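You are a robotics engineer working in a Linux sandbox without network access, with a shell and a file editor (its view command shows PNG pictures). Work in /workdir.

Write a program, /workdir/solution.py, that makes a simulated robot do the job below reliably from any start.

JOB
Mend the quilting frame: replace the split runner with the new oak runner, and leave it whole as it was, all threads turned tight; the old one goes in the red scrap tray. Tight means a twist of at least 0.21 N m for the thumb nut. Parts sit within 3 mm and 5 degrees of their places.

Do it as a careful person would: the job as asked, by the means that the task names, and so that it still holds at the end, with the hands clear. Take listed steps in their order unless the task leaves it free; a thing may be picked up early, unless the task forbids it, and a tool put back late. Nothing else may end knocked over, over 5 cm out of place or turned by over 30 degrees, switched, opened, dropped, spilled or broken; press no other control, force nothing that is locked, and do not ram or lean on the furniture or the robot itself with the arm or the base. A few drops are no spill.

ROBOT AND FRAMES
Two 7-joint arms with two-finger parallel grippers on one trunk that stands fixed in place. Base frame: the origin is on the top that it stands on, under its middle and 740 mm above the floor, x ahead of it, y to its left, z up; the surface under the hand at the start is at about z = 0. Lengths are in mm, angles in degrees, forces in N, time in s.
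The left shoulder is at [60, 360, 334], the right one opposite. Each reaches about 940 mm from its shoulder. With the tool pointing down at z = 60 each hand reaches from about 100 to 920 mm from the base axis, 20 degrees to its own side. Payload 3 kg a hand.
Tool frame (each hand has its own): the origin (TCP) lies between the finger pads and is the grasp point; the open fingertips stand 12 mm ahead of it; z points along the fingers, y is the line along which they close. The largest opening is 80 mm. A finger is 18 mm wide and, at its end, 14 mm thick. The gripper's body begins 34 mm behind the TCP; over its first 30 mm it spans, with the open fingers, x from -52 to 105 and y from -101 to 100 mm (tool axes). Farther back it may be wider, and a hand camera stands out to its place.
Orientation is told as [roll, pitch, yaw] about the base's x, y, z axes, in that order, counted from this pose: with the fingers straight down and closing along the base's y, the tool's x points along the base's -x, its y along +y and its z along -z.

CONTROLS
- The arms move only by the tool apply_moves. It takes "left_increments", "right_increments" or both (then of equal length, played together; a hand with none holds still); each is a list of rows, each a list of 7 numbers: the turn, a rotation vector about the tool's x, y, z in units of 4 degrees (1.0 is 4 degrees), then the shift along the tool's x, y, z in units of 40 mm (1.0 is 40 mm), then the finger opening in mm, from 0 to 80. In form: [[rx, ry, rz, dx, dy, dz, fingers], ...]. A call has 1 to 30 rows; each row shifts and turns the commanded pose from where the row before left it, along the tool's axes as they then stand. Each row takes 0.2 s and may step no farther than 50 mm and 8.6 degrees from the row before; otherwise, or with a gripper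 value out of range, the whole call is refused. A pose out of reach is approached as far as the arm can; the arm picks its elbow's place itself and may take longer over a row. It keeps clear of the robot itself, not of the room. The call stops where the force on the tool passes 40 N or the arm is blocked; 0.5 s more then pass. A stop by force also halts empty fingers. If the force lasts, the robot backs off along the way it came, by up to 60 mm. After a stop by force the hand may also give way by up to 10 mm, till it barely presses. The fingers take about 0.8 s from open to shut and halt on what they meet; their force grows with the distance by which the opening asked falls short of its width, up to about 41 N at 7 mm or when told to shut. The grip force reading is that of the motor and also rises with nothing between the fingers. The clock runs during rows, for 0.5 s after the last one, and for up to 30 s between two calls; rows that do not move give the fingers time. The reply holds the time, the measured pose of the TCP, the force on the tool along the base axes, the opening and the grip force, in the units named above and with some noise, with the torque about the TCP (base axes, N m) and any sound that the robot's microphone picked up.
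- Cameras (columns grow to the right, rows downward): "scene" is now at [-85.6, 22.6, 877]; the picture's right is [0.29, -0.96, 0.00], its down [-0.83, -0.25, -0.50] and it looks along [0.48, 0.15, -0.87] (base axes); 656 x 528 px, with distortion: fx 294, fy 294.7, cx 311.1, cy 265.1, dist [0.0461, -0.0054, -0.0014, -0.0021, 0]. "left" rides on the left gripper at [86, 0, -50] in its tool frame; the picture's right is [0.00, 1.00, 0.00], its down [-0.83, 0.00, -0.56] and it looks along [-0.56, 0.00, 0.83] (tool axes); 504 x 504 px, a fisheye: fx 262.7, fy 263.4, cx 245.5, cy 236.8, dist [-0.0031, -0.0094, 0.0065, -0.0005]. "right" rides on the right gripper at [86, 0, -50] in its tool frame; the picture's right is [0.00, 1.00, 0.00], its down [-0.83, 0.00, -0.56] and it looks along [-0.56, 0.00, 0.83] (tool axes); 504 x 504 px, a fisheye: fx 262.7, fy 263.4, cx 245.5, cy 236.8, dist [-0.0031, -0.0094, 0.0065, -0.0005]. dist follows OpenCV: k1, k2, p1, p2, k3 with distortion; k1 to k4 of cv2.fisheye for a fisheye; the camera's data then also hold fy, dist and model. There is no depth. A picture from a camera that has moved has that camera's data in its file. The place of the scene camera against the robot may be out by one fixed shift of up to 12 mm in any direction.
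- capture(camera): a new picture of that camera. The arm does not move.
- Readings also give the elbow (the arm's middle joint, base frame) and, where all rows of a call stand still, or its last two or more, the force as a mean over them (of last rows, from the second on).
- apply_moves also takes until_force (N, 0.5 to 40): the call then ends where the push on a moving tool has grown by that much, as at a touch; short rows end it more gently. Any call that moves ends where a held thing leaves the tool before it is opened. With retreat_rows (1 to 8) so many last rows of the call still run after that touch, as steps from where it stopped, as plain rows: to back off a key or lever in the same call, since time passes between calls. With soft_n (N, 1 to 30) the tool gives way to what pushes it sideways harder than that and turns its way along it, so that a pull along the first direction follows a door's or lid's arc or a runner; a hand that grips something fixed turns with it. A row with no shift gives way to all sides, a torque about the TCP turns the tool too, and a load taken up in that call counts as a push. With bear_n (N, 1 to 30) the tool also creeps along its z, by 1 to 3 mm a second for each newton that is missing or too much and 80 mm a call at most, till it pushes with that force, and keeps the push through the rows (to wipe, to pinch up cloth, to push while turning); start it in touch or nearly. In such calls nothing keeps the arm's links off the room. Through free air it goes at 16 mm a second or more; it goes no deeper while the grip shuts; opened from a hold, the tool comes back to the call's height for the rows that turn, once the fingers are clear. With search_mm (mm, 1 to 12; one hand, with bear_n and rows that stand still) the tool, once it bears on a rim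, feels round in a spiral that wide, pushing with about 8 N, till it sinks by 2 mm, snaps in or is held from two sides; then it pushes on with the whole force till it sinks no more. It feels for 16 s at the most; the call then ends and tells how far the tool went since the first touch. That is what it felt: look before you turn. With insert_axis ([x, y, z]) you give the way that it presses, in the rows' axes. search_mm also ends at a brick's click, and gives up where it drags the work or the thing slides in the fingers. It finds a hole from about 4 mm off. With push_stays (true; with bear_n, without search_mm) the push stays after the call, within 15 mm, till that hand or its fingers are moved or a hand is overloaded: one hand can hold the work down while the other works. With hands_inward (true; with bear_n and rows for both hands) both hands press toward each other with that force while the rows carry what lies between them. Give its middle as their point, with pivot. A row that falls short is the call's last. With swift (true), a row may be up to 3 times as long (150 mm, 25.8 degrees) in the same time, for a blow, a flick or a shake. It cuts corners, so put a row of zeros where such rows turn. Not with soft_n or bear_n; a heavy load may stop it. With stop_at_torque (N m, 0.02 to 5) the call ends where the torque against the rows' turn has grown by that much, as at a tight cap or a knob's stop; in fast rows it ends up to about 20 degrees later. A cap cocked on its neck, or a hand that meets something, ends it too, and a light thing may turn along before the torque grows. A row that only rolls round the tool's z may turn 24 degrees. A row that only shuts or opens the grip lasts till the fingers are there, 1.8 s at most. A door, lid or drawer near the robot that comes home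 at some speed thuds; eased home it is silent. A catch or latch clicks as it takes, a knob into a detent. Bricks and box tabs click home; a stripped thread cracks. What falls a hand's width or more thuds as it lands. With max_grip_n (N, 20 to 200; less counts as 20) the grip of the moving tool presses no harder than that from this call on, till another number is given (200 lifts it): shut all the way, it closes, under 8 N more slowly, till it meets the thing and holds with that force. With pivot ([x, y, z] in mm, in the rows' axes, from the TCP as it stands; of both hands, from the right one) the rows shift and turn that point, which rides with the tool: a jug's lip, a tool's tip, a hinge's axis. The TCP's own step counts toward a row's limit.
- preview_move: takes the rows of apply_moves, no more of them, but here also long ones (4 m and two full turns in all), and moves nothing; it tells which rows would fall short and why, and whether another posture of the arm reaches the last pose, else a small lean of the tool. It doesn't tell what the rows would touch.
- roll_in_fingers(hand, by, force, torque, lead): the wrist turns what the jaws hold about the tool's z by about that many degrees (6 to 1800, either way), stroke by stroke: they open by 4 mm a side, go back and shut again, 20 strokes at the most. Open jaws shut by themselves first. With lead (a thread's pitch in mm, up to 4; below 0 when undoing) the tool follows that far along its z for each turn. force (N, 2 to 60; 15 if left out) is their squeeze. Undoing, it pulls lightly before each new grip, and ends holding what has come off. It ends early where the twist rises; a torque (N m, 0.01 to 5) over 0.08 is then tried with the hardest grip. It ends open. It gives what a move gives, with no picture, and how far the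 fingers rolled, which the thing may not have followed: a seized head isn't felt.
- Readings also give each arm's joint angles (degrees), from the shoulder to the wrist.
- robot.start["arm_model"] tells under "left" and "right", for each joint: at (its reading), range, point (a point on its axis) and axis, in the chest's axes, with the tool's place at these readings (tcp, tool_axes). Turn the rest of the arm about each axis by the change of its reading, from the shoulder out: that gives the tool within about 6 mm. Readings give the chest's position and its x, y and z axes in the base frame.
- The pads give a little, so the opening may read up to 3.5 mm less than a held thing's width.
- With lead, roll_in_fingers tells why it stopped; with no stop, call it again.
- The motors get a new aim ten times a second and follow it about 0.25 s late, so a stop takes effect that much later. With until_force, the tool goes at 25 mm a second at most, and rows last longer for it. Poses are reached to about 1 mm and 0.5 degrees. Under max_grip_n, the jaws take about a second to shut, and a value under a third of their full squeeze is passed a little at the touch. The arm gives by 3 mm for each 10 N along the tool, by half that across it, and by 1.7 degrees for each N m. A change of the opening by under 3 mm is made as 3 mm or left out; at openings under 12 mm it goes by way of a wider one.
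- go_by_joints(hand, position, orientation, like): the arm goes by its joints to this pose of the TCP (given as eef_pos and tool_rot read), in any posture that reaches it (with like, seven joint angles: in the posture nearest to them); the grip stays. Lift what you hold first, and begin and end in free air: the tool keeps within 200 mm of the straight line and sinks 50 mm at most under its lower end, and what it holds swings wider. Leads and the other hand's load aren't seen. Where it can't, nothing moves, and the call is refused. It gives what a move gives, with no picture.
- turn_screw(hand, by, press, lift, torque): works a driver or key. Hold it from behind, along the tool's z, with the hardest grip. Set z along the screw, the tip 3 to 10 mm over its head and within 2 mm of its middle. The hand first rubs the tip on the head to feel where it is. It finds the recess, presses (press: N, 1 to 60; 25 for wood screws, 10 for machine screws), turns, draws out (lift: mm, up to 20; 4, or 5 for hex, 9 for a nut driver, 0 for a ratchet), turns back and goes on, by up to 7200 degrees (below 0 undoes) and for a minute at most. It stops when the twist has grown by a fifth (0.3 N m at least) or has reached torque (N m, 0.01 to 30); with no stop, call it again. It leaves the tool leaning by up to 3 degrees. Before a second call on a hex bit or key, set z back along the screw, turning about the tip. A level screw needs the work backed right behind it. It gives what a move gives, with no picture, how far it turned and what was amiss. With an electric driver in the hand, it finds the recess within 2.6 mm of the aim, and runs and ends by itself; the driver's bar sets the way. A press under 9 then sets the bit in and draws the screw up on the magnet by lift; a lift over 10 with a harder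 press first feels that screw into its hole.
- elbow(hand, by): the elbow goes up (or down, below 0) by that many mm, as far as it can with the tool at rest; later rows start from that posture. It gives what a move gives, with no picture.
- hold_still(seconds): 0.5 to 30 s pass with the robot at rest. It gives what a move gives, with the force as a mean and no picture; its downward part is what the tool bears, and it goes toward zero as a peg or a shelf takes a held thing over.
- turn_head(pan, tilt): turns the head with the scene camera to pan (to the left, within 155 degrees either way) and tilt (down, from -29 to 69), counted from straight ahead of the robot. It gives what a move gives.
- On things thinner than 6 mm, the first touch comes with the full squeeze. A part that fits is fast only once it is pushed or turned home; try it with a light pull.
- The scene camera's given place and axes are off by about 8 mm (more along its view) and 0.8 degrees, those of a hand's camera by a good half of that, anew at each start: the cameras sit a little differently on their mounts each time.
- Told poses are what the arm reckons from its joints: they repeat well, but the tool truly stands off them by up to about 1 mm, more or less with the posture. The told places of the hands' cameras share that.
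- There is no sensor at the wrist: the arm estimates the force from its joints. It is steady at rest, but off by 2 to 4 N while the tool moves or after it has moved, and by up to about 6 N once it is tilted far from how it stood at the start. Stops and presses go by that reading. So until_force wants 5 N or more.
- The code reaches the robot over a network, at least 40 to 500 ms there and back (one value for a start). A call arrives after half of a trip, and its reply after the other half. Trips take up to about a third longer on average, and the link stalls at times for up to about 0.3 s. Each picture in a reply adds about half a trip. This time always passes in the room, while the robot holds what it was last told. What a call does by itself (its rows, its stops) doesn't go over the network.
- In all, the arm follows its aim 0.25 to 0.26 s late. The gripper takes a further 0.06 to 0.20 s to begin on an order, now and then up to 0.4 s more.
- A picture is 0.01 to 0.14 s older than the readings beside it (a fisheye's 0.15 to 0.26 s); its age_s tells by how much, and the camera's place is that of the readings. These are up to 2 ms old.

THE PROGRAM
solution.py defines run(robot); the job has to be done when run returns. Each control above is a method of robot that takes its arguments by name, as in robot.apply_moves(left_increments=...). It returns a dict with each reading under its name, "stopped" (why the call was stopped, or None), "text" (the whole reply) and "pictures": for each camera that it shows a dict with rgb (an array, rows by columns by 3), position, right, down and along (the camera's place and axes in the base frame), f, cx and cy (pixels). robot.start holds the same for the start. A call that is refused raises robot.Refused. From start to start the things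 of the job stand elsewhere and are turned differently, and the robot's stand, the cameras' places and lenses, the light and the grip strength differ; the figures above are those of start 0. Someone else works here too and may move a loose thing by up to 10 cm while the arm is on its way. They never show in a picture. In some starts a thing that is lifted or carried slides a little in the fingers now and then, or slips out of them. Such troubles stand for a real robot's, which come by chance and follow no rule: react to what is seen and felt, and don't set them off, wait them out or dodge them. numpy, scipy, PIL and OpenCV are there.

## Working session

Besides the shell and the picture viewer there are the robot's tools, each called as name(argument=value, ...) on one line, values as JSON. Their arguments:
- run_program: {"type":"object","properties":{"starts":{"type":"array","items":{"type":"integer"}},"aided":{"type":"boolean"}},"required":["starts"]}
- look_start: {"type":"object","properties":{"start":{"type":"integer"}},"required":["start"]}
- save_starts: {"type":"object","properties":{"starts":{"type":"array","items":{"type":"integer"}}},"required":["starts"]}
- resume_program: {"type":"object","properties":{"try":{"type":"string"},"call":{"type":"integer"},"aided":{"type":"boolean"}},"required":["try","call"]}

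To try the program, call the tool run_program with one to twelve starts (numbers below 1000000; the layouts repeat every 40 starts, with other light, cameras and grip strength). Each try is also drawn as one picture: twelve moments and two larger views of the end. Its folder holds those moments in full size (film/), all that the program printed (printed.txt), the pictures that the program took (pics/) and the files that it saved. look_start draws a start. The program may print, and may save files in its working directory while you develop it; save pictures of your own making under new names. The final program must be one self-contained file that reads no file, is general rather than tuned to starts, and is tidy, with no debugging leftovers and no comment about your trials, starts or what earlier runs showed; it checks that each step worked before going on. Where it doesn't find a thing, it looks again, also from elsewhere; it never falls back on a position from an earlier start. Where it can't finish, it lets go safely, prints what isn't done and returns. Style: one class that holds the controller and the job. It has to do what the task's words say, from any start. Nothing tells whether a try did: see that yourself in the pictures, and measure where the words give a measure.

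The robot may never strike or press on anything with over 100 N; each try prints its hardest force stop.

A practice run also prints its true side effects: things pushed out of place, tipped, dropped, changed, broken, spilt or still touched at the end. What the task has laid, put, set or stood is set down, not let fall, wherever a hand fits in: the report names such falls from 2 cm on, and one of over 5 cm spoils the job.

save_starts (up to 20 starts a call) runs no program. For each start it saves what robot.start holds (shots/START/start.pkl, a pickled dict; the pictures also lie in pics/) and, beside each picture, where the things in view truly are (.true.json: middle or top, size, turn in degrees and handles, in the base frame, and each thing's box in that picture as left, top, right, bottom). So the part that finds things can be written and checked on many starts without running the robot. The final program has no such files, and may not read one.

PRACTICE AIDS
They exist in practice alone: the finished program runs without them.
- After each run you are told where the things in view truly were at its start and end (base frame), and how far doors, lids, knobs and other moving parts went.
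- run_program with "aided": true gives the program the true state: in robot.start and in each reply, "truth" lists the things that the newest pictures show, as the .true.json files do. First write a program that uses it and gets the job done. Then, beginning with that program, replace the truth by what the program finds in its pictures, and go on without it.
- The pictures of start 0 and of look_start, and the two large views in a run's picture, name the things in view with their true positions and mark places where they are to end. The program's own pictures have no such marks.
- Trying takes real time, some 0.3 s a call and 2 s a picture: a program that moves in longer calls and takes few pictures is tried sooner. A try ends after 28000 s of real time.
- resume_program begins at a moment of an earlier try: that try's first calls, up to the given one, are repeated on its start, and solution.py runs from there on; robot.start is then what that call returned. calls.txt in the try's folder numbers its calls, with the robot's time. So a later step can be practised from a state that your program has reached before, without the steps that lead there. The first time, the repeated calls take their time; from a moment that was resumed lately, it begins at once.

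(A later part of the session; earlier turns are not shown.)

```bash
cd /workdir/dev; sed -n 420,830p src/b_job.py
```

```text
        best, room = (np.inf, None), 18.0 + TIP * (thing.form.roll == 90)
        for index in np.argsort(costs):
            if costs[index] >= best[0]:
                break
            for yaw in yaws:
                thing.spot = pose(*grid[index], 0, yaw)
                points = carry(thing.spot, outline_)
                beyond = self.on_map('beyond', points).max()
                cost = (costs[index] + beyond / 60 + max(0, beyond - 80) / 3
                        + max(0, 90 - self.on_map('inland', points).min()) / 30
                        + max(0, 20 - self.on_map('bare', points).min()) + max(0, room + 17 - self.gap(points, obstacles)))
                if cost < best[0]:
                    tools = [goal @ pose(z=15) for goal, _ in self.goals(thing, 'spot')]
                    tools = tools[::len(tools) // 4 or 1]
                    strains = [min(self.strain(hand, tool, obstacles, room) for tool in tools) for hand in HANDS]
                    cost += min(bring + strains) + min(fetch + strains) / 2
                    best = min(best, (cost, thing.spot), key=lambda option: option[0])
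        thing.spot = best[1]
        if best[0] > 4 * AWKWARD:
            raise RuntimeError(f'there is no room to lay {thing.name} down')

    def job_strain(self, stand):
        """How awkward the whole job would be with the frame standing so."""
        total, gone = 0.0, []
        for thing in (*self.nuts, *self.stretchers, self.split):
            gone.append(thing)
            goals = self.goals(thing, 'tray', stand) if thing is self.split else []
            total += self.best_grip(thing, stand @ thing.seat, goals, self.obstacles([*gone, self.tray], stand)).cost
        obstacles = self.obstacles([*gone, self.new], stand)
        return total + self.best_grip(self.new, self.new.pose, self.goals(self.new, 'seat', stand), obstacles).cost

    def best_slide(self, stand, axis, distance):
        """The bar, and the grip on it, by which the frame is best slid along one of its axes."""
        end = stand @ nudge(distance * np.eye(6)[axis])
        bars = self.stretchers if axis == 0 else (self.sound, self.split, self.new)
        bars = [bar for bar in bars if bar.mounted]
        if not bars:
            return SimpleNamespace(cost=np.inf)
        obstacles, options = self.obstacles(frame=False), []
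        for bar, hand, yaw in product(bars, HANDS, (0, 180)):
            grip = pose(z=-19 if axis else -15, yaw=yaw)
            tools = [place @ bar.seat @ np.linalg.inv(grip) for place in (stand, end)]
            wrists = [self.station(hand, tool)[3] for tool in tools]
            cost = sum(self.strain(hand, tool, obstacles) for tool in tools) + 100 * (abs(wrists[0] - wrists[1]) > 90)
            cost += (bar.seat[axis, 3] * distance < 0) + 2 * (hand not in self.calibrated)
            options.append(SimpleNamespace(bar=bar, hand=hand, tool=tools[0], grip=grip, cost=cost))
        best = min(options, key=lambda option: option.cost)
        rim = np.vstack([carry(pose(0, s * STUD_Y, FOOT_TOP), footprint(RUNNER)) for s in SIDES]
                        + [carry(pose(x, 0, 0, yaw), footprint(STRETCHER) * [1, 1.3, 1])
                           for x, yaw in ((-STUD_X, 90), (0, 0), (STUD_X, 90))])
        gaps = [self.gap(carry(stand @ nudge(way * np.eye(6)[axis]), rim), obstacles)
                for way in np.linspace(0, distance, 8)]
        best.cost += 5 * max(0, min(20, gaps[0] - 2) - min(gaps))
        best.cost += max(0, self.on_map('beyond', carry(end, rim)).max() - 130)
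        return best

    def plan_slides(self, strain):
        """The shortest slides of the frame, each (axis, distance), that leave little strain for where it then stands."""
        def effort(slides):
            return sum(4 + abs(distance) / 40 for _, distance in slides)

        steps = [d for d in range(-210, 211, 30) if d]
        plans = [[]] + [[(axis, d)] for axis in (0, 1) for d in steps]
        plans += [[(axis, a), (1 - axis, b)] for axis in (0, 1) for a in steps for b in steps]
        best = (np.inf, [])
        for slides in sorted(plans, key=effort):
            cost, stand = effort(slides), self.stand
            if cost + 4 >= best[0]:
                break
            for axis, distance in slides:
                cost += self.best_slide(stand, axis, distance).cost
                stand = stand @ nudge(distance * np.eye(6)[axis])
            if cost + 4 < best[0]:
                best = min(best, (cost + strain(stand), slides), key=lambda option: option[0])
        return best[1]

    # ------------------------------------------------------------ seeing

    def frame_model(self):
        return [(STAND, np.eye(4))] + [(thing.form, thing.seat) for thing in self.parts if thing.mounted]

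    def look(self, hand):
        """A view from a hand's camera; it also follows what the hand holds."""
        self.pause(hand)
        view = view_of(self.call('capture', camera=hand)['pictures'][hand], self.correction[hand])
        view.hand = view.told @ np.linalg.inv(self.mount[hand])
        self.bias[hand] = np.linalg.inv(self.reading(hand)) @ view.hand
        view.blocks = [(hand_solids(self.state[hand + '_grip_width']), view.hand)]
        thing = self.held[hand]
        if thing is not None:
            self.follow(view, thing)
            view.blocks.append((thing.form.solids, view.hand @ thing.grip))
        return view

    def follow(self, view, thing):
        """Measures how a held part sits in the fingers: once as it is taken, and then by how its look changes."""
        model, to_hand = [(thing.form, np.eye(4))], np.linalg.inv(view.hand)
        if thing.looks is None:
            spread = (0.3, 1, 0.6, 0.1, 0.1, 1) if thing.form.round else (3, 2, 0.5, 0.5, 0.5, 2)
            thing.grip = to_hand @ fit([view], model, view.hand @ thing.grip, spread, (2, 2, 1, 0.5)).pose
            thing.looks = to_hand @ fit([view], model, view.hand @ thing.grip, IN_FINGERS, (1, 0.5, 0.5)).pose
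            thing.first_looks = thing.looks
            return
        before, prior = view.hand @ thing.looks, view.hand @ thing.first_looks
        result = fit([view], model, before, IN_FINGERS, (2, 1, 0.5, 0.5), prior)
        points = seen_edges(view, model, result.pose)[:, :3]
        moves = project(view, carry(result.pose, points)) - project(view, carry(before, points))
        if result.score > 0.55 and np.percentile(np.linalg.norm(moves, axis=1), 80) < 0.8:
            return
        starts = [view.hand @ pose(0, 0, z, 0, pitch) @ thing.looks for z, pitch in product((0, -3, -6), (-8, 0, 8))]
        results = [fit([view], model, start, IN_FINGERS, (5, 5, 3, 2, 1, 0.5), prior) for start in starts]
        looks = to_hand @ max([result] + results, key=lambda found: found.score * found.support).pose
        thing.grip, thing.looks = looks @ np.linalg.inv(thing.looks) @ thing.grip, looks

    def behind(self, view, placed):
        """The view, less what these shapes, each with its pose, cover in it."""
        return SimpleNamespace(**{**vars(view), 'blocks': view.blocks + [(form.solids, at) for form, at in placed]})

    def surroundings(self, thing):
        """The shapes and poses of the stand and of the other parts whose places are known."""
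        others = [other for other in self.parts if other is not thing and other is not self.tray
                  and other.grip is None and not other.lost and self.where(other) is not None]
        return [(STAND, self.stand)] + [(other.form, self.where(other)) for other in others]

    def recognise(self, view, model, guess, radius, cell, turn=40, spread=LEVEL, allowed=lambda place: True):
        """The best fit of a model within radius of a guess, and turn degrees of its heading."""
        extent = max(np.abs(seat[:2, 3]).max() + form.half[0] for form, seat in model)
        yaws = [0] if turn == 0 else np.arange(-turn, turn + 1e-6, 100 * cell / extent)
        starts = [guess] + search(view, model, guess[:3, 3], radius, heading(guess) + np.array(yaws), cell, 4)
        results = [fit([view], model, start, spread, (cell + 1, cell + 1, 2, 1, 1)) for start in starts]
        return max(results, key=lambda found: found.score * found.support * allowed(found.pose)
                   * (1.25 if apart(found.pose, guess) < 8 else 1))

    def see_frame(self, view, radius=130):
        """Finds the frame, as far as it is built, in a hand's view."""
        model = self.frame_model()
        result = fit([view], model, levelled(self.stand, 0), LEVEL, (3, 2, 1, 1))
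        if result.score < 0.72 or apart(result.pose, self.stand) > 3:
            result = self.recognise(view, model, levelled(self.stand, 0), radius, 2.5)
        if result.score < 0.6 or result.support < 40:
            return False
        self.stand = levelled(result.pose, result.pose[2, 3])
        return True

    def plausible(self, view, thing, form, place):
        """Whether the tray is red inside its rim at a place, or whether a part would run through no other there."""
        if thing is self.tray:
            edges = moved(place, seen_edges(view, [(TRAY, np.eye(4))], place))
            inside = (edges[:, :3] + 12 * edges[:, 6:9])[edges[:, 2] > place[2, 3] + 10]
            colours = sample(view.image, project(view, inside)[None])[0] if len(inside) else np.zeros((1, 3))
            return np.mean(colours[:, 0] > 1.8 * colours[:, 1]) > 0.6
        spine = carry(place, np.linspace([-0.8, 0, 1], [0.8, 0, 1], 9) * form.half)
        return all(np.all(np.abs(carry(np.linalg.inv(at), spine) - body.middle) < body.half + [4, 4, 1], 1).mean() < 0.4
                   for other, at in self.surroundings(thing) for body in other.solids)

    def see_loose(self, view, thing, radius=130, turn=40):
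        """Finds a part that is neither mounted nor held. One never seen before is supposed at the likeliest place."""
        def allowed(place):
            return self.plausible(view, thing, thing.form, place)

        view, far = self.behind(view, self.surroundings(thing)), not hasattr(view, 'hand')
        cell, spread = (4.0, FAR) if far else (2.0, FLAT if thing is self.tray else LEVEL)
        guess = pose(*MAP_MIDDLE) if thing.pose is None else thing.pose if thing.fallen else levelled(thing.pose, 0)
        result = self.recognise(view, [(thing.form, np.eye(4))], guess, radius, cell, 0 if thing.form.round else turn,
                                spread, allowed)
        if (thing.fallen or thing.form.roll) and apart(result.pose, guess) < 8:
            found = result.score > 0.45 and result.doubt[1] < 1
        else:
            found = result.score > (0.62 if far or thing is self.tray else 0.7) and result.doubt[:2].max() < 0.8 * cell
        found = found and result.support > (16 if thing.forms is NUTS else 30) and allowed(result.pose)
        if found or thing.pose is None:
            thing.pose = result.pose if thing.fallen else levelled(result.pose, 0 if far else result.pose[2, 3])
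        return found

    def see_mounted(self, view, thing, spread=(1, 1, 3, 2, 2, 0.5)):
        """The fit of one part on the frame, by itself."""
        others = [(other.form, self.where(other)) for other in self.parts if other.mounted and other is not thing]
        return fit([self.behind(view, others)], [(thing.form, np.eye(4))], self.where(thing), spread, (2, 2, 1, 1))

    def sits(self, view, thing):
        """Whether a part is seen at its seat."""
        result = self.see_mounted(view, thing)
        error = difference(self.where(thing), result.pose)
        return (result.score > 0.5 and np.linalg.norm(error[:3]) < 2.5
                and (thing.form is NUT or np.abs(error[3:]).max() < 2))

    def studs(self, view):
        """The stand's pose by the studs and the nuts on them, for the bars have play."""
        fast = [(form, seat) for form, seat in self.frame_model() if form is STAND or form is NUT]
        bars = [(bar.form, self.where(bar)) for bar in self.parts if bar.mounted and bar.form is not NUT]
        result = fit([self.behind(view, bars)], fast, self.stand, (0.4, 0.4, 0.1, 0.01, 0.01, 0.15), (1, 0.7, 0.7))
        return levelled(result.pose, self.stand[2, 3])

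    def vantage(self, place, z, yaws, hands=HANDS):
        """The hand and pose nearest to above a place from which it can look."""
        obstacles, shifts = self.obstacles(), range(-160, 161, 40)
        options = [(np.hypot(x, y) / 20 + 3 * (hand not in self.calibrated), hand, pose(*place + [x, y], z, yaw))
                   for hand, yaw, x, y in product(hands, yaws, shifts, shifts)]
        return min(options, key=lambda option: option[0] + self.strain(*option[1:], obstacles, 20.0))[1:]

    def calibrate(self, hand):
        """Finds how a hand's camera truly sits, from views of the frame from four sides."""
        views, matches, mounts = [], [], []
        first, height = self.station(hand, self.stand)[0] - HANDS[hand] * (WRIST[1] - 15), 0.0
        for k, (side, z) in enumerate([(0, 230), (70, 180), (-70, 180), (0, 230), (70, 200)]):
            yaw = first + HANDS[hand] * 67.5 * k
            place = carry(pose(*self.stand[:2, 3], 0, yaw), [0, side, 0])[:2]
            self.travel(hand, self.vantage(place, z, [yaw], [hand])[1])
            view = self.look(hand)
            mounts.append(difference(self.mount[hand], np.linalg.inv(self.reading(hand)) @ view.told))
            for z in height + np.array([0, 7, -7, 14, -14, 21, -21]):
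                found = self.recognise(view, self.frame_model(), raised(self.stand, z), 130, 3.0, spread=LOOSE)
                found = fit([view], self.frame_model(), found.pose, LOOSE, (3, 2, 1, 1))
                if found.score > 0.68:
                    break
            else:
                continue
            height = found.pose[2, 3]
            if views and apart(found.pose, self.stand) > 30:
                views, matches = [], []
            self.stand = levelled(found.pose, 0)
            if self.split.mounted and not self.calibrated and self.redness(view, found.pose) < 0:
                self.stand, found.pose = self.stand @ pose(yaw=180), found.pose @ pose(yaw=180)
            views.append(view)
            matches.append(match(view, self.frame_model(), found.pose, 1))
        if len(views) < 4:
            return False
        prior, stand, correction = self.stand, self.stand, self.correction[hand]
        for widen in (4, 1, 0, 0, 0):
            matches = [SimpleNamespace(**{**vars(m), 'window': np.full(len(m.window), 1.5 * widen)}) if widen
                       else match(m.view, self.frame_model(), stand, 1) for m in matches]
            result = solve(matches, stand, prior, (30, 30, 0.1, 0.05, 0.05, 5), correction)
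            stand, correction = result.pose, result.correction
            for view in views:
                view.camera = view.told @ nudge(correction)
        if result.score < 0.7:
            return False
        self.stand, self.correction[hand] = levelled(stand, 0), correction
        self.mount[hand] = self.mount[hand] @ nudge(np.mean(mounts, 0))
        self.calibrated.add(hand)
        return True

    def redness(self, view, stand):
        """How much redder the runner taken for the sound one is than that taken for the split one, which is grey."""
        top = np.array([(x, y, 18) for x in range(-80, 81, 8) for y in (-12.5, -6, 6, 12.5)])
        colours = [sample(view.image, project(view, carry(stand @ bar.seat, top))[None])[0]
                   for bar in (self.sound, self.split)]
        sound, split = (np.median((colour[:, 0] + 10) / (colour[:, 1] + 10)) for colour in colours)
        return sound - split

    def ready(self, hand):
        if hand not in self.calibrated and not any(self.calibrate(hand) for _ in range(3)):
            raise RuntimeError(f'the {hand} camera could not be checked against the frame')

    def scene_view(self):
        for hand in HANDS:
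            self.rest(hand)
        view = view_of(self.call('capture', camera='scene')['pictures']['scene'], self.correction['scene'])
        self.see_leaflet(view)
        return view

    def see_leaflet(self, view):
        found = find_leaflet(view)
        self.leaflet = self.leaflet if found is None else found

    def find_frame(self):
        """Looks for the frame all over the table with the scene camera, turning the head if need be."""
        pan, tilt = self.state['head pan, tilt']
        for turn in (0, 30, -30):
            if turn:
                self.call('turn_head', pan=pan + turn, tilt=tilt)
            guess = pose(*MAP_MIDDLE) if self.stand is None else levelled(self.stand, 0)
            result = self.recognise(self.scene_view(), self.frame_model(), guess, 480, 4.0, 90, FAR)
            if result.score > 0.55:
                self.stand = levelled(result.pose, 0)
                return
        raise RuntimeError('the frame was not found')

    def overlook(self, place, z, yaws):
        """A view from above a place."""
        hand, tool = self.vantage(place, z, yaws)
        self.ready(hand)
        self.travel(hand, tool)
        return self.look(hand)

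    def sight_frame(self):
        """Finds the frame from high above it; from other sides, and with the scene camera, if need be."""
        for attempt in range(4):
            if attempt == 2:
                self.find_frame()
            yaws = heading(self.stand) + 90 * attempt + np.array([0, 180])
            if self.see_frame(self.overlook(self.stand[:2, 3], 240, yaws), 250):
                return
        raise RuntimeError('the frame was not found')

    def sight(self, thing):
        """Finds a loose part from high above where it is supposed to be, or else by a search."""
        for turn in (0, 90):
            view = self.overlook(thing.pose[:2, 3], 240, heading(thing.pose) + turn + np.array([0, 180]))
            if self.see_loose(view, thing, 280, 90):
                return
        self.find_lost(thing)

    def candidates(self, views, thing, middle):
        """Fits, in all the views at once, of a part near middle: on any of its sides and at any height."""
        for form, view, z in product(thing.forms, views, (0, 25, 50, 68, 82)):
            model, long = [(form, np.eye(4))], form.half[0] > 50
            yaws = [0] if form.round else np.arange(0, 180 if long else 360, 250 / form.half[0])
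            for start in search(view, model, np.r_[middle, z], 170, yaws, 2.5, 2 if long else 4):
                start = fit([view], model, start, FALLEN, (4, 3, 2)).pose
                for turn in (0, 180) if long and form.roll == 90 else (0,):
                    found = fit(views, model, start @ pose(yaw=turn), FALLEN, (8, 5, 4, 2, 1, 1))
                    if found.pose[2, 3] > -3 and self.plausible(view, thing, form, found.pose):
                        yield SimpleNamespace(form=form, **vars(found))

    def find_lost(self, thing):
        """Finds a part however it has come to rest, from three sides; where it went missing, then all over."""
        thing.lost, last = True, thing.pose[:2, 3]
        places = sorted(product((220, 500), (-300, 0, 300, 560)), key=lambda place: np.linalg.norm(place - last))
        for attempt, middle in enumerate([last, last, *np.array(places)]):
            views = []
            for side in (0, 120, 240):
                views.append(self.overlook(middle, 220, 60 * attempt + side + np.array([0, 30, -30])))
                self.see_frame(views[-1], 30)
            views = [self.behind(view, self.surroundings(thing)) for view in views]
            best = max(self.candidates(views, thing, middle), key=lambda found: found.score ** 2 * found.support,
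                       default=None)
            score, support = (0.72, 100) if thing.form.half[0] > 50 and thing is not self.tray else (0.6, 36)
            if best is not None and best.score > score and best.support > support:
                thing.form, thing.pose, thing.lost = best.form, best.pose, False
                thing.fallen = best.pose[2, 3] > 2.5
                return
        raise RuntimeError(f'{thing.name} was not found')

    def survey(self):
        """Takes stock with the scene camera: the new runner, the tray, and where the table is bare."""
        view, model = self.scene_view(), self.frame_model()
        found = self.recognise(view, model, self.stand, 130, 4.0, spread=FAR)
        if apart(found.pose, self.stand) < 45 and not self.correction['scene'].any():
            matches = [match(view, model, found.pose, 4)]
            matches[0].window = 4 * matches[0].window
            self.correction['scene'] = solve(matches, self.stand, self.stand, [0.1] * 6, np.zeros(6)).correction
            view.camera = view.told @ nudge(self.correction['scene'])
            self.see_leaflet(view)
        elif apart(found.pose, self.stand) > 20 and found.score > 0.55:
            self.stand = levelled(found.pose, 0)
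        for thing in (self.tray, self.new):
            if not self.see_loose(view, thing, 480, 90):
                self.sight(thing)
        maps = self.chart(view)
        if self.maps is not None:
            maps.beyond = self.maps.beyond
        self.maps = maps

    def chart(self, view):
        """Maps of the table: distances from what isn't bare table, from clutter, from tall things; and beyond the work."""
        colours, known = plan_view(view, MAP_MIDDLE, MAP_HALF, MAP_CELL, 0)
        axis = np.arange(-MAP_HALF, MAP_HALF + 1) * MAP_CELL
        points = np.stack([*np.meshgrid(axis + MAP_MIDDLE[0], axis + MAP_MIDDLE[1]), np.zeros(known.shape)], -1).reshape(-1, 3)
        eye = view.camera[:3, 3]
        rays = unit(points - eye)
        limbs = [(np.zeros(3), np.array([0, 0, 150.0]), 70)]
        for hand, shoulder in self.shoulder.items():
            elbow, tip = np.array(self.state[hand + '_elbow']), self.tool(hand)[:3, 3]
            limbs += [(shoulder * [1, 1, 0], shoulder, 140), (shoulder, elbow, 110), (elbow, tip + [0, 0, 200], 110),
                      (tip + [0, 0, 200], tip + [0, 0, 50], 135)]
        for first, second, radius in limbs:
            for centre in np.linspace(first, second, 8):
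                known &= (np.linalg.norm(np.cross(centre - eye, rays), axis=1) > radius).reshape(known.shape)
        things = [(form.solids, self.stand @ seat) for form, seat in self.frame_model()]
        things += [(thing.form.solids, thing.pose) for thing in self.parts if not thing.mounted and thing.pose is not None]
        for solids, matrix in things + ([] if self.leaflet is None else [(LEAFLET_SOLIDS, self.leaflet)]):
            known &= ~hidden(eye, points, matrix, solids, 14).reshape(known.shape)

        level = np.log(cv2.GaussianBlur(colours, (0, 0), 1.0) + 10)
        hue, light = level[..., 0] - level[..., 1], level.mean(2)
        near = np.linalg.norm(points[:, :2] - self.stand[:2, 3], axis=1).reshape(known.shape) < 350
        wood = known & near & (hue > np.median(hue[known & near & (hue > 0.2)]) - 0.1)
        hue, light = hue - np.median(hue[wood]), light - np.median(light[wood])
        mat = without_specks((hue < -0.45) & (light < 0.1) & (level[..., 1] > level[..., 2]))
        corners = np.vstack([carry(matrix, footprint(SimpleNamespace(half=solids[0].half))) for solids, matrix in things])
        corners = np.vstack([corners[:, :2], points[(mat & known).ravel(), :2], [(0, 0)]])
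        work = np.zeros(known.shape, np.uint8)
        cv2.fillConvexPoly(work, cv2.convexHull(((corners - MAP_MIDDLE) / MAP_CELL + MAP_HALF).astype(np.int32)), 1)

        known_wood = known & (distance_from(mat) > 10)
        strange = without_specks(known_wood & (np.abs(hue) > 0.13))
        other = without_specks(known_wood & ((np.abs(hue) > 0.09) | (light < -0.35)))
        tall = strange & (distance_from(without_specks(strange & (light > 0.15))) < 40)
        return SimpleNamespace(bare=distance_from(other | ~known), inland=distance_from(other),
                               clutter=distance_from(strange) - distance_from(~strange),
                               tall=distance_from(tall) - distance_from(~tall), beyond=distance_from(work > 0))

    # ------------------------------------------------------------ taking and laying down

    def let_go(self, hand, z):
        """Opens the fingers and notes the part as lying at height z."""
        thing, self.held[hand] = self.held[hand], None
        thing.pose = levelled(self.tool(hand) @ thing.grip, z)
        thing.grip = thing.looks = None
        self.pause(hand, 2 * thing.form.half[1] + 7)

    def locate(self, view, thing):
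        """Where a part is by a close view, or None."""
        if not thing.mounted:
            return thing.pose if self.see_loose(view, thing) else None
        if not self.see_frame(view):
            return None
        result = self.see_mounted(view, thing, (1, 1, 0.1, 0.05, 0.05, 0.5))
        return levelled(result.pose, result.pose[2, 3])
```

```bash
cd /workdir/dev; sed -n 830,1207p src/b_job.py
```

```text
    def approach(self, thing, choose):
        """Brings the open fingers round a part, looking again on the way; choose gives the grip for where it is."""
        choice = choose()
        for _ in range(8):
            hand = choice.hand
            self.ready(hand)
            place, tool = self.where(thing), self.tool(hand)
            if apart(tool, choice.tool) > 25 or abs(wrap(heading(tool) - heading(choice.tool))) > 15:
                self.travel(hand, choice.tool)
            self.pause(hand, OPEN)
            over = choice.tool[2, 3] + (50 if choice.tool[2, 3] > 90 else 60)
            near = self.tool(hand)[2, 3] < over + 10
            found = self.locate(self.look(hand), thing)
            if found is None and thing.mounted:
                self.sight_frame()
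            elif found is None and (thing.fallen or thing.form.roll):
                self.find_lost(thing)
            elif found is None:
                self.sight(thing)
            if found is None or apart(found, place) > 8 or (
                    not thing.form.round and abs(wrap(heading(found) - heading(place))) > 4):
                self.lift(hand)
                choice = choose()
                continue
            if thing.form.round:
                found = pose(*found[:3, 3], heading(choice.tool))
            choice.tool, choice.found = found @ np.linalg.inv(choice.grip), found
            if not near:
                self.glide(hand, raised(choice.tool, over))
                continue
            self.settle(hand, raised(choice.tool, found[2, 3] + thing.form.height + 17))
            if self.touch_down(hand, choice.tool[2, 3], 8.0) < choice.tool[2, 3] + 2:
                return choice
            self.lift(hand)
        raise RuntimeError(f'the fingers could not be brought round {thing.name}')

    def get_at(self, thing, target=None):
        """Brings the fingers round a part so as to suit its target, after sliding the frame if that is of help."""
        def choose(stand=None):
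            obstacles = self.obstacles([thing, self.tray] if target == 'tray' else [thing], stand)
            goals = [] if target is None or thing.form.roll else self.goals(thing, target, stand)
            return self.best_grip(thing, self.where(thing, stand), goals, obstacles)

        if choose().cost > AWKWARD and not thing.fallen:
            self.make_room(lambda stand: choose(stand).cost)
        return self.approach(thing, choose)

    def take(self, thing, target):
        """Picks a part up, off the frame or the table, for a target. Gives the hand that holds it."""
        if thing.lost:
            self.find_lost(thing)
        if target == 'spot':
            self.keep_spot(thing)
        choice = self.get_at(thing, target)
        hand = choice.hand
        if thing.mounted and thing.form is NUT:
            self.unscrew(hand, thing)
            thing.grip = pose(z=self.where(thing)[2, 3] - self.tool(hand)[2, 3])
        else:
            self.pause(hand, 0, max_grip_n=FULL)
            thing.grip = np.linalg.inv(self.tool(hand)) @ choice.found
        self.held[hand], thing.mounted, thing.fallen = thing, False, False
        self.look(hand)
        bottom = (self.tool(hand) @ thing.grip)[2, 3]
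        height, load = (max(12, STUD_TOP + 6 - bottom), 4.5) if bottom > 20 else (12, 8.0)
        self.draw_off(hand, pose(z=height) @ self.tool(hand), load)
        self.lift(hand)
        return hand

    def draw_off(self, hand, target, load=4.5):
        """Lifts the held part clear; sets it back and lets go if it is heavier than load and the frame came along."""
        thing, start = self.held[hand], self.tool(hand)
        self.glide(hand, target, 5.0)
        if self.state[hand + '_contact_force'][2] < -load and not self.see_frame(self.look(hand), 10):
            self.glide(hand, start, 3.0, until_force=15.0)
            self.let_go(hand, 0)
            if thing.form is NUT and apart(thing.pose, self.stand @ thing.seat) < 5:
                thing.mounted, thing.seat = True, raised(thing.seat, STRETCHER_TOP + 3)
            thing.lost = not thing.mounted
            raise RuntimeError(f'{thing.name} clung to the frame')

    def lay_down(self, hand, target):
        """Sets the held part down on its spot or in the tray."""
        thing = self.held[hand]
        if target == 'tray':
            self.peek(hand, target, lambda view: self.see_loose(view, self.tray))
        else:
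            self.keep_spot(thing)
        goal = self.best_goal(hand, thing.grip, self.goals(thing, target), self.obstacles([thing, self.tray]))[1]
        self.shunned.append(goal[:2, 3])
        self.travel(hand, goal @ np.linalg.inv(thing.grip))
        self.look(hand)
        tool = goal @ np.linalg.inv(thing.grip)
        self.glide(hand, raised(tool, self.tool(hand)[2, 3]))
        self.rise(hand, tool[2, 3] + 12 - self.tool(hand)[2, 3], 5.0, until_force=12.0)
        height = self.touch_down(hand, tool[2, 3] - 6) - tool[2, 3]
        if height > 3:
            self.look(hand)
            tool = goal @ np.linalg.inv(thing.grip)
            height = self.touch_down(hand, tool[2, 3] - 6, 9.0) - tool[2, 3]
        if not -4.5 < height < 3:
            self.lift(hand)
            raise RuntimeError(f'there was no bare ground under {thing.name}')
        self.shunned.pop()
        self.let_go(hand, goal[2, 3])
        self.rise(hand, 60)
        thing.fallen, thing.spot = target == 'tray', None
        if not self.see_loose(self.look(hand), thing, 40) or apart(thing.pose, goal) > 15:
            thing.lost = True
            self.find_lost(thing)
            if target == 'tray' and np.any(np.abs(difference(goal, thing.pose)[:3]) > [25, 30, 4]):
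                raise RuntimeError(f'{thing.name} does not lie in the tray')

    def peek(self, hand, target, see):
        """Looks past the held part at where it is to go, till that is seen where the hand expects it."""
        thing = self.held[hand]
        back, height = (50, TRAVEL + 40) if target == 'tray' else (0, TRAVEL)
        for attempt in range(6):
            obstacles = self.obstacles([thing, self.tray])
            goal = self.best_goal(hand, thing.grip, self.goals(thing, target), obstacles)[1]
            above = levelled(goal @ np.linalg.inv(thing.grip), height + 20 * attempt)
            stops = [above @ pose(-back, s * (0 if thing.form is NUT else 120)) for s in SIDES]
            stops.sort(key=lambda stop: self.strain(hand, stop, obstacles) + apart(stop, self.stand) / 50)
            self.travel(hand, stops[0])
            view = self.look(hand)
            if see(view) and min(apart(goal, other) for other, _ in self.goals(thing, target)) < 15:
                return view
        raise RuntimeError(f'the place for {thing.name} was not found')

    def enter(self, hand, goal, mouth):
        """Lowers the held part, level, past a height at which a stud may catch it; in circles if it is caught."""
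        thing = self.held[hand]
        for radius in (0, 1.6, 2.4):
            above = raised(goal, mouth + 4) @ np.linalg.inv(thing.grip)
            self.settle(hand, above)
            if radius:
                self.touch_down(hand, above[2, 3] - 3)
                self.circle_down(hand, 4.0, radius)
            self.touch_down(hand, above[2, 3] - 9, 8.0)
            self.look(hand)
            if carry(self.tool(hand) @ thing.grip, 0.8 * footprint(thing.form))[:, 2].max() < mouth - 2.5:
                return True
        return False

    def put_on(self, hand):
        """Lowers the held part over its stud or studs, lets go and checks that it sits."""
        thing = self.held[hand]
        stand = self.studs(self.peek(hand, 'seat', self.see_frame))
        goal = self.best_goal(hand, thing.grip, self.goals(thing, 'seat', stand), self.obstacles([thing]))[1]

        def tool_at(height):
            return raised(goal, stand[2, 3] + height) @ np.linalg.inv(thing.grip)

        if thing.form is not NUT:
            self.glide(hand, tool_at(STUD_TOP + 24))
        self.glide(hand, tool_at(STUD_TOP + 4), 12.0)
        if not self.see_frame(self.look(hand)) or apart(self.stand, stand) > 2:
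            raise RuntimeError('the frame has moved')
        mouths = [STUD_TOP] if thing.form is NUT else [STUD_TOP, STRETCHER_TOP]
        entered = all(self.enter(hand, goal, stand[2, 3] + mouth) for mouth in mouths)
        home = tool_at(thing.seat[2, 3])[2, 3]
        if not entered or all(self.touch_down(hand, home - 5, force) > home + 2 for force in (5.0, 8.0)):
            self.look(hand)
            self.draw_off(hand, tool_at(STUD_TOP + 6))
            raise RuntimeError(f'{thing.name} did not go onto the studs')
        self.let_go(hand, goal[2, 3])
        thing.mounted, thing.spot = True, None
        if not self.seen_sitting(hand, thing):
            thing.mounted, thing.lost = False, True
            raise RuntimeError(f'{thing.name} does not sit in its place')

    def seen_sitting(self, hand, thing):
        """Lifts the hand off a part and checks its seat, by a second view if the first leaves doubt."""
        self.pause(hand, OPEN)
        self.lift(hand)
        view = self.look(hand)
        if self.see_frame(view) and self.sits(view, thing):
            return True
        view = self.overlook(self.where(thing)[:2, 3], TRAVEL + 30, heading(self.tool(hand)) + np.array([90, -90]))
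        return self.see_frame(view) and self.sits(view, thing)

    def pass_over(self, giver):
        """Gives a part that is upside down to the other hand, which faces this one and so has it upright."""
        thing, taker = self.held[giver], OTHER[giver]
        form, (x, y, z) = thing.form, thing.grip[:3, 3]
        self.ready(taker)
        for hand in HANDS:
            self.rest(hand)
        self.pause(taker, OPEN + 10)
        offer = pose(*MEETING, roll=90 * HANDS[giver]) @ pose(yaw=45 * form.round)
        beside = pose(x if form.round else np.copysign(max(abs(x), 35), x), y, z + form.height - form.depth)
        beside = beside @ pose(roll=180) @ pose(yaw=90 * form.round)
        if not (self.by_joints(giver, offer, FACING) and self.by_joints(taker, offer @ beside @ pose(z=90), FACING)):
            raise RuntimeError('the hands could not be brought to face each other')
        try:
            self.settle(taker, self.tool(giver) @ beside @ pose(z=30))
            if not self.glide(taker, self.tool(giver) @ beside, 3.0, until_force=10.0):
                raise RuntimeError(f'the other hand could not be brought round {thing.name}')
            self.pause(taker, 0, max_grip_n=FULL)
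            if abs(self.state[taker + '_grip_width'] - 2 * form.half[1]) > 4.5:
                self.pause(taker, OPEN + 10)
                raise RuntimeError(f'the other hand did not get hold of {thing.name}')
            upright = np.linalg.inv(self.tool(taker)) @ self.tool(giver) @ thing.grip @ pose(z=form.height, roll=180)
            thing.grip = pose(*upright[:3, 3]) if form.round else upright
            thing.form, thing.looks, self.held[giver], self.held[taker] = thing.forms[0], None, None, thing
            self.pause(giver, OPEN + 10)
        finally:
            for hand in (giver, taker):
                self.shift(hand, [0, 0, 90, 0, 0, 0], 10.0)
        return taker

    def set_upright(self, hand):
        """Turns the held part, which came to rest the wrong way up, and leaves it on a spot."""
        thing = self.held[hand]
        if thing.form.roll == 180:
            self.lay_down(self.pass_over(hand), 'spot')
            return
        self.lay_down(hand, 'spot')
        hand = self.get_at(thing).hand
        self.glide(hand, pose(*(TIP * thing.pose[:3, 1])) @ self.tool(hand), 3.0, until_force=10.0)
        self.find_lost(thing)

    def transfer(self, thing, target):
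        """Brings a part to its 'spot', its 'seat' or the 'tray'; by way of a spot if that takes both hands."""
        hand = next((hand for hand in HANDS if self.held[hand] is thing), None) or self.take(thing, target)
        for _ in range(3):
            if thing.form.roll:
                self.set_upright(hand)
                hand = self.take(thing, target)
        if thing.form.roll:
            raise RuntimeError(f'{thing.name} could not be set upright')
        if target != 'spot':
            obstacles = self.obstacles([thing, self.tray])
            cost, goal = self.best_goal(hand, thing.grip, self.goals(thing, target), obstacles)
            if cost > AWKWARD and self.best_grip(thing, goal, [], obstacles).hand != hand:
                self.lay_down(hand, 'spot')
                hand = self.take(thing, target)
        if target == 'seat':
            self.put_on(hand)
        else:
            self.lay_down(hand, target)

    # ------------------------------------------------------------ threads

    def turns(self, angle, climb, opening):
        """The steps that turn the hand about its own axis and lift it, by whole tenths of a mm."""
        count = max(1, int(np.ceil(abs(angle) / 25 - 0.02)))
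        climbs = np.diff(np.round(np.linspace(0, climb, count + 1), 1))
        return [[0, 0, step, 0, 0, angle / count, opening] for step in climbs]

    def stroke(self, hand, nut, angle, squeeze):
        """Lets go of a nut, winds the wrist back, shuts on it again and turns it, anticlockwise seen from above."""
        wrist = self.state[hand + '_joint angles'][6]
        room = WRIST[1] - wrist if angle * HANDS[hand] < 0 else wrist - WRIST[0]
        back = np.sign(angle) * np.clip(30 * np.ceil((abs(angle) - room) / 30), 0, STROKE - max(-20, room))
        start = nut.seat[2, 3]
        end = np.clip(start + PITCH * angle / 360, STRETCHER_TOP, THREAD_TOP)
        sag = (self.stand[2, 3] + start + 16 - self.tool(hand)[2, 3]) / 2
        steps = [[0] * 6 + [AJAR]] + self.turns(-back, sag, AJAR) + [[0] * 6 + [AJAR], [0] * 6 + [0]]
        if not self.play(hand, steps + self.turns(angle, end - start, 0), swift=True, max_grip_n=squeeze):
            self.pause(hand, OPEN)
            self.lift(hand)
            raise RuntimeError(f'the hand was stopped while it turned {nut.name}')
        nut.seat = raised(nut.seat, end)

    def unscrew(self, hand, nut):
        """Turns the nut between the fingers off its thread, with a turn to spare, and keeps hold of it."""
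        for _ in range(int(np.ceil(((THREAD_TOP - nut.seat[2, 3]) / PITCH + 1) * 360 / STROKE))):
            self.stroke(hand, nut, STROKE, FULL)
        if self.see_mounted(self.look(hand), nut, (2, 2, 1, 0.1, 0.1, 1)).score < 0.4:
            self.pause(hand, OPEN)
            self.lift(hand)
            nut.seat = raised(nut.seat, STRETCHER_TOP)
            raise RuntimeError(f'{nut.name} has not come up its thread')

    def held_twist(self, hand):
        """Opens the fingers and gives the twist that they had on the nut."""
        self.pause(hand)
        loaded = self.state[hand + '_ft_torque'][2]
        self.pause(hand, AJAR)
        return loaded - self.state[hand + '_ft_torque'][2]

    def tighten(self, nut):
        """Runs a nut down its stud, and turns it on in short strokes till it is felt to hold the twist."""
        hand = self.get_at(nut).hand
        while nut.seat[2, 3] > STRETCHER_TOP:
            left = (nut.seat[2, 3] - STRETCHER_TOP) / PITCH * 360
            self.stroke(hand, nut, -min(STROKE, left + 20), LIGHT)
        for count, (angle, squeeze) in enumerate([(8, FIRM)] * 8 + ([(90, LIGHT)] + [(8, FULL)] * 4) * 5):
            self.stroke(hand, nut, -angle, squeeze)
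            twist = self.held_twist(hand)
            tight = twist >= np.interp(count, (7, 22), TIGHT)
            if tight:
                break
        if not self.seen_sitting(hand, nut) or not tight:
            raise RuntimeError(f'{nut.name} did not come tight')
        print(f'{nut.name} holds {twist:.2f} N m')

    # ------------------------------------------------------------ the job

    def slide(self, axis, distance):
        """Slides the whole frame along one of its own axes, held by the middle of a bar, and notes how far."""
        bar = self.best_slide(self.stand, axis, distance).bar

        def choose():
            choice = self.best_slide(self.stand, axis, distance)
            choice.tool = self.stand @ bar.seat @ np.linalg.inv(choice.grip)
            return choice

        hand = self.approach(bar, choose).hand
        self.pause(hand, 0, max_grip_n=FULL)
        start, way = self.tool(hand), self.stand[:3, axis]
        self.glide(hand, pose(*(distance * way)) @ start, 7.0)
        gone = (self.tool(hand)[:3, 3] - start[:3, 3]) @ way
        self.stand = pose(*(gone * way)) @ self.stand
        if self.slid and self.slid[-1][0] == axis:
            gone += self.slid.pop()[1]
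        if abs(gone) > 10:
            self.slid.append((axis, gone))
        self.pause(hand, OPEN)
        self.sight_frame()

    def make_room(self, strain):
        for axis, distance in self.plan_slides(strain):
            self.slide(axis, distance)

    def prepare(self):
        """Finds everything, slides the frame to where the hands can get at it, and keeps spots for its parts."""
        self.find_frame()
        self.ready(self.vantage(self.stand[:2, 3], 230, range(0, 360, 90))[0])
        self.survey()
        self.make_room(self.job_strain)
        if self.slid:
            self.survey()
        for thing in self.stretchers + self.nuts:
            self.keep_spot(thing)

    def slide_back(self):
        for axis, distance in self.slid[::-1]:
            self.slide(axis, -distance)
        if self.slid:
            raise RuntimeError('the frame did not slide all the way back')

    def steps(self):
        """The job as a list of (what is to be done, method, its arguments)."""
        steps = [('find the work', self.prepare, ())]
        steps += [(f'take {thing.name} off', self.transfer, (thing, 'spot')) for thing in self.nuts + self.stretchers]
        steps += [('put the split runner in the scrap tray', self.transfer, (self.split, 'tray'))]
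        steps += [(f'put {bar.name} on', self.transfer, (bar, 'seat')) for bar in [self.new] + self.stretchers]
        for nut in self.nuts:
            steps += [(f'put {nut.name} on', self.transfer, (nut, 'seat')), (f'tighten {nut.name}', self.tighten, (nut,))]
        return steps + [('leave the frame where it stood', self.slide_back, ())]

    def attempt(self, method, *arguments, times=10):
        """Does a step, again if it goes wrong. Tells whether it was done."""
        for _ in range(times):
            try:
                method(*arguments)
                return True
            except (RuntimeError, self.robot.Refused) as trouble:
                print(f'Setback: {trouble}.')
        return False

    def work(self):
        steps = self.steps()
        while steps and self.attempt(steps[0][1], *steps[0][2]):
            steps.pop(0)
        for hand in HANDS:
            if self.held[hand] is not None:
                self.attempt(self.transfer, self.held[hand], 'spot', times=3)
        for hand in HANDS:
            self.attempt(self.rest, hand, times=2)
        print('Not done: ' + '; '.join(step[0] for step in steps) + '.' if steps else 'The frame is mended.')


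def run(robot):
    FrameMender(robot).work()
```

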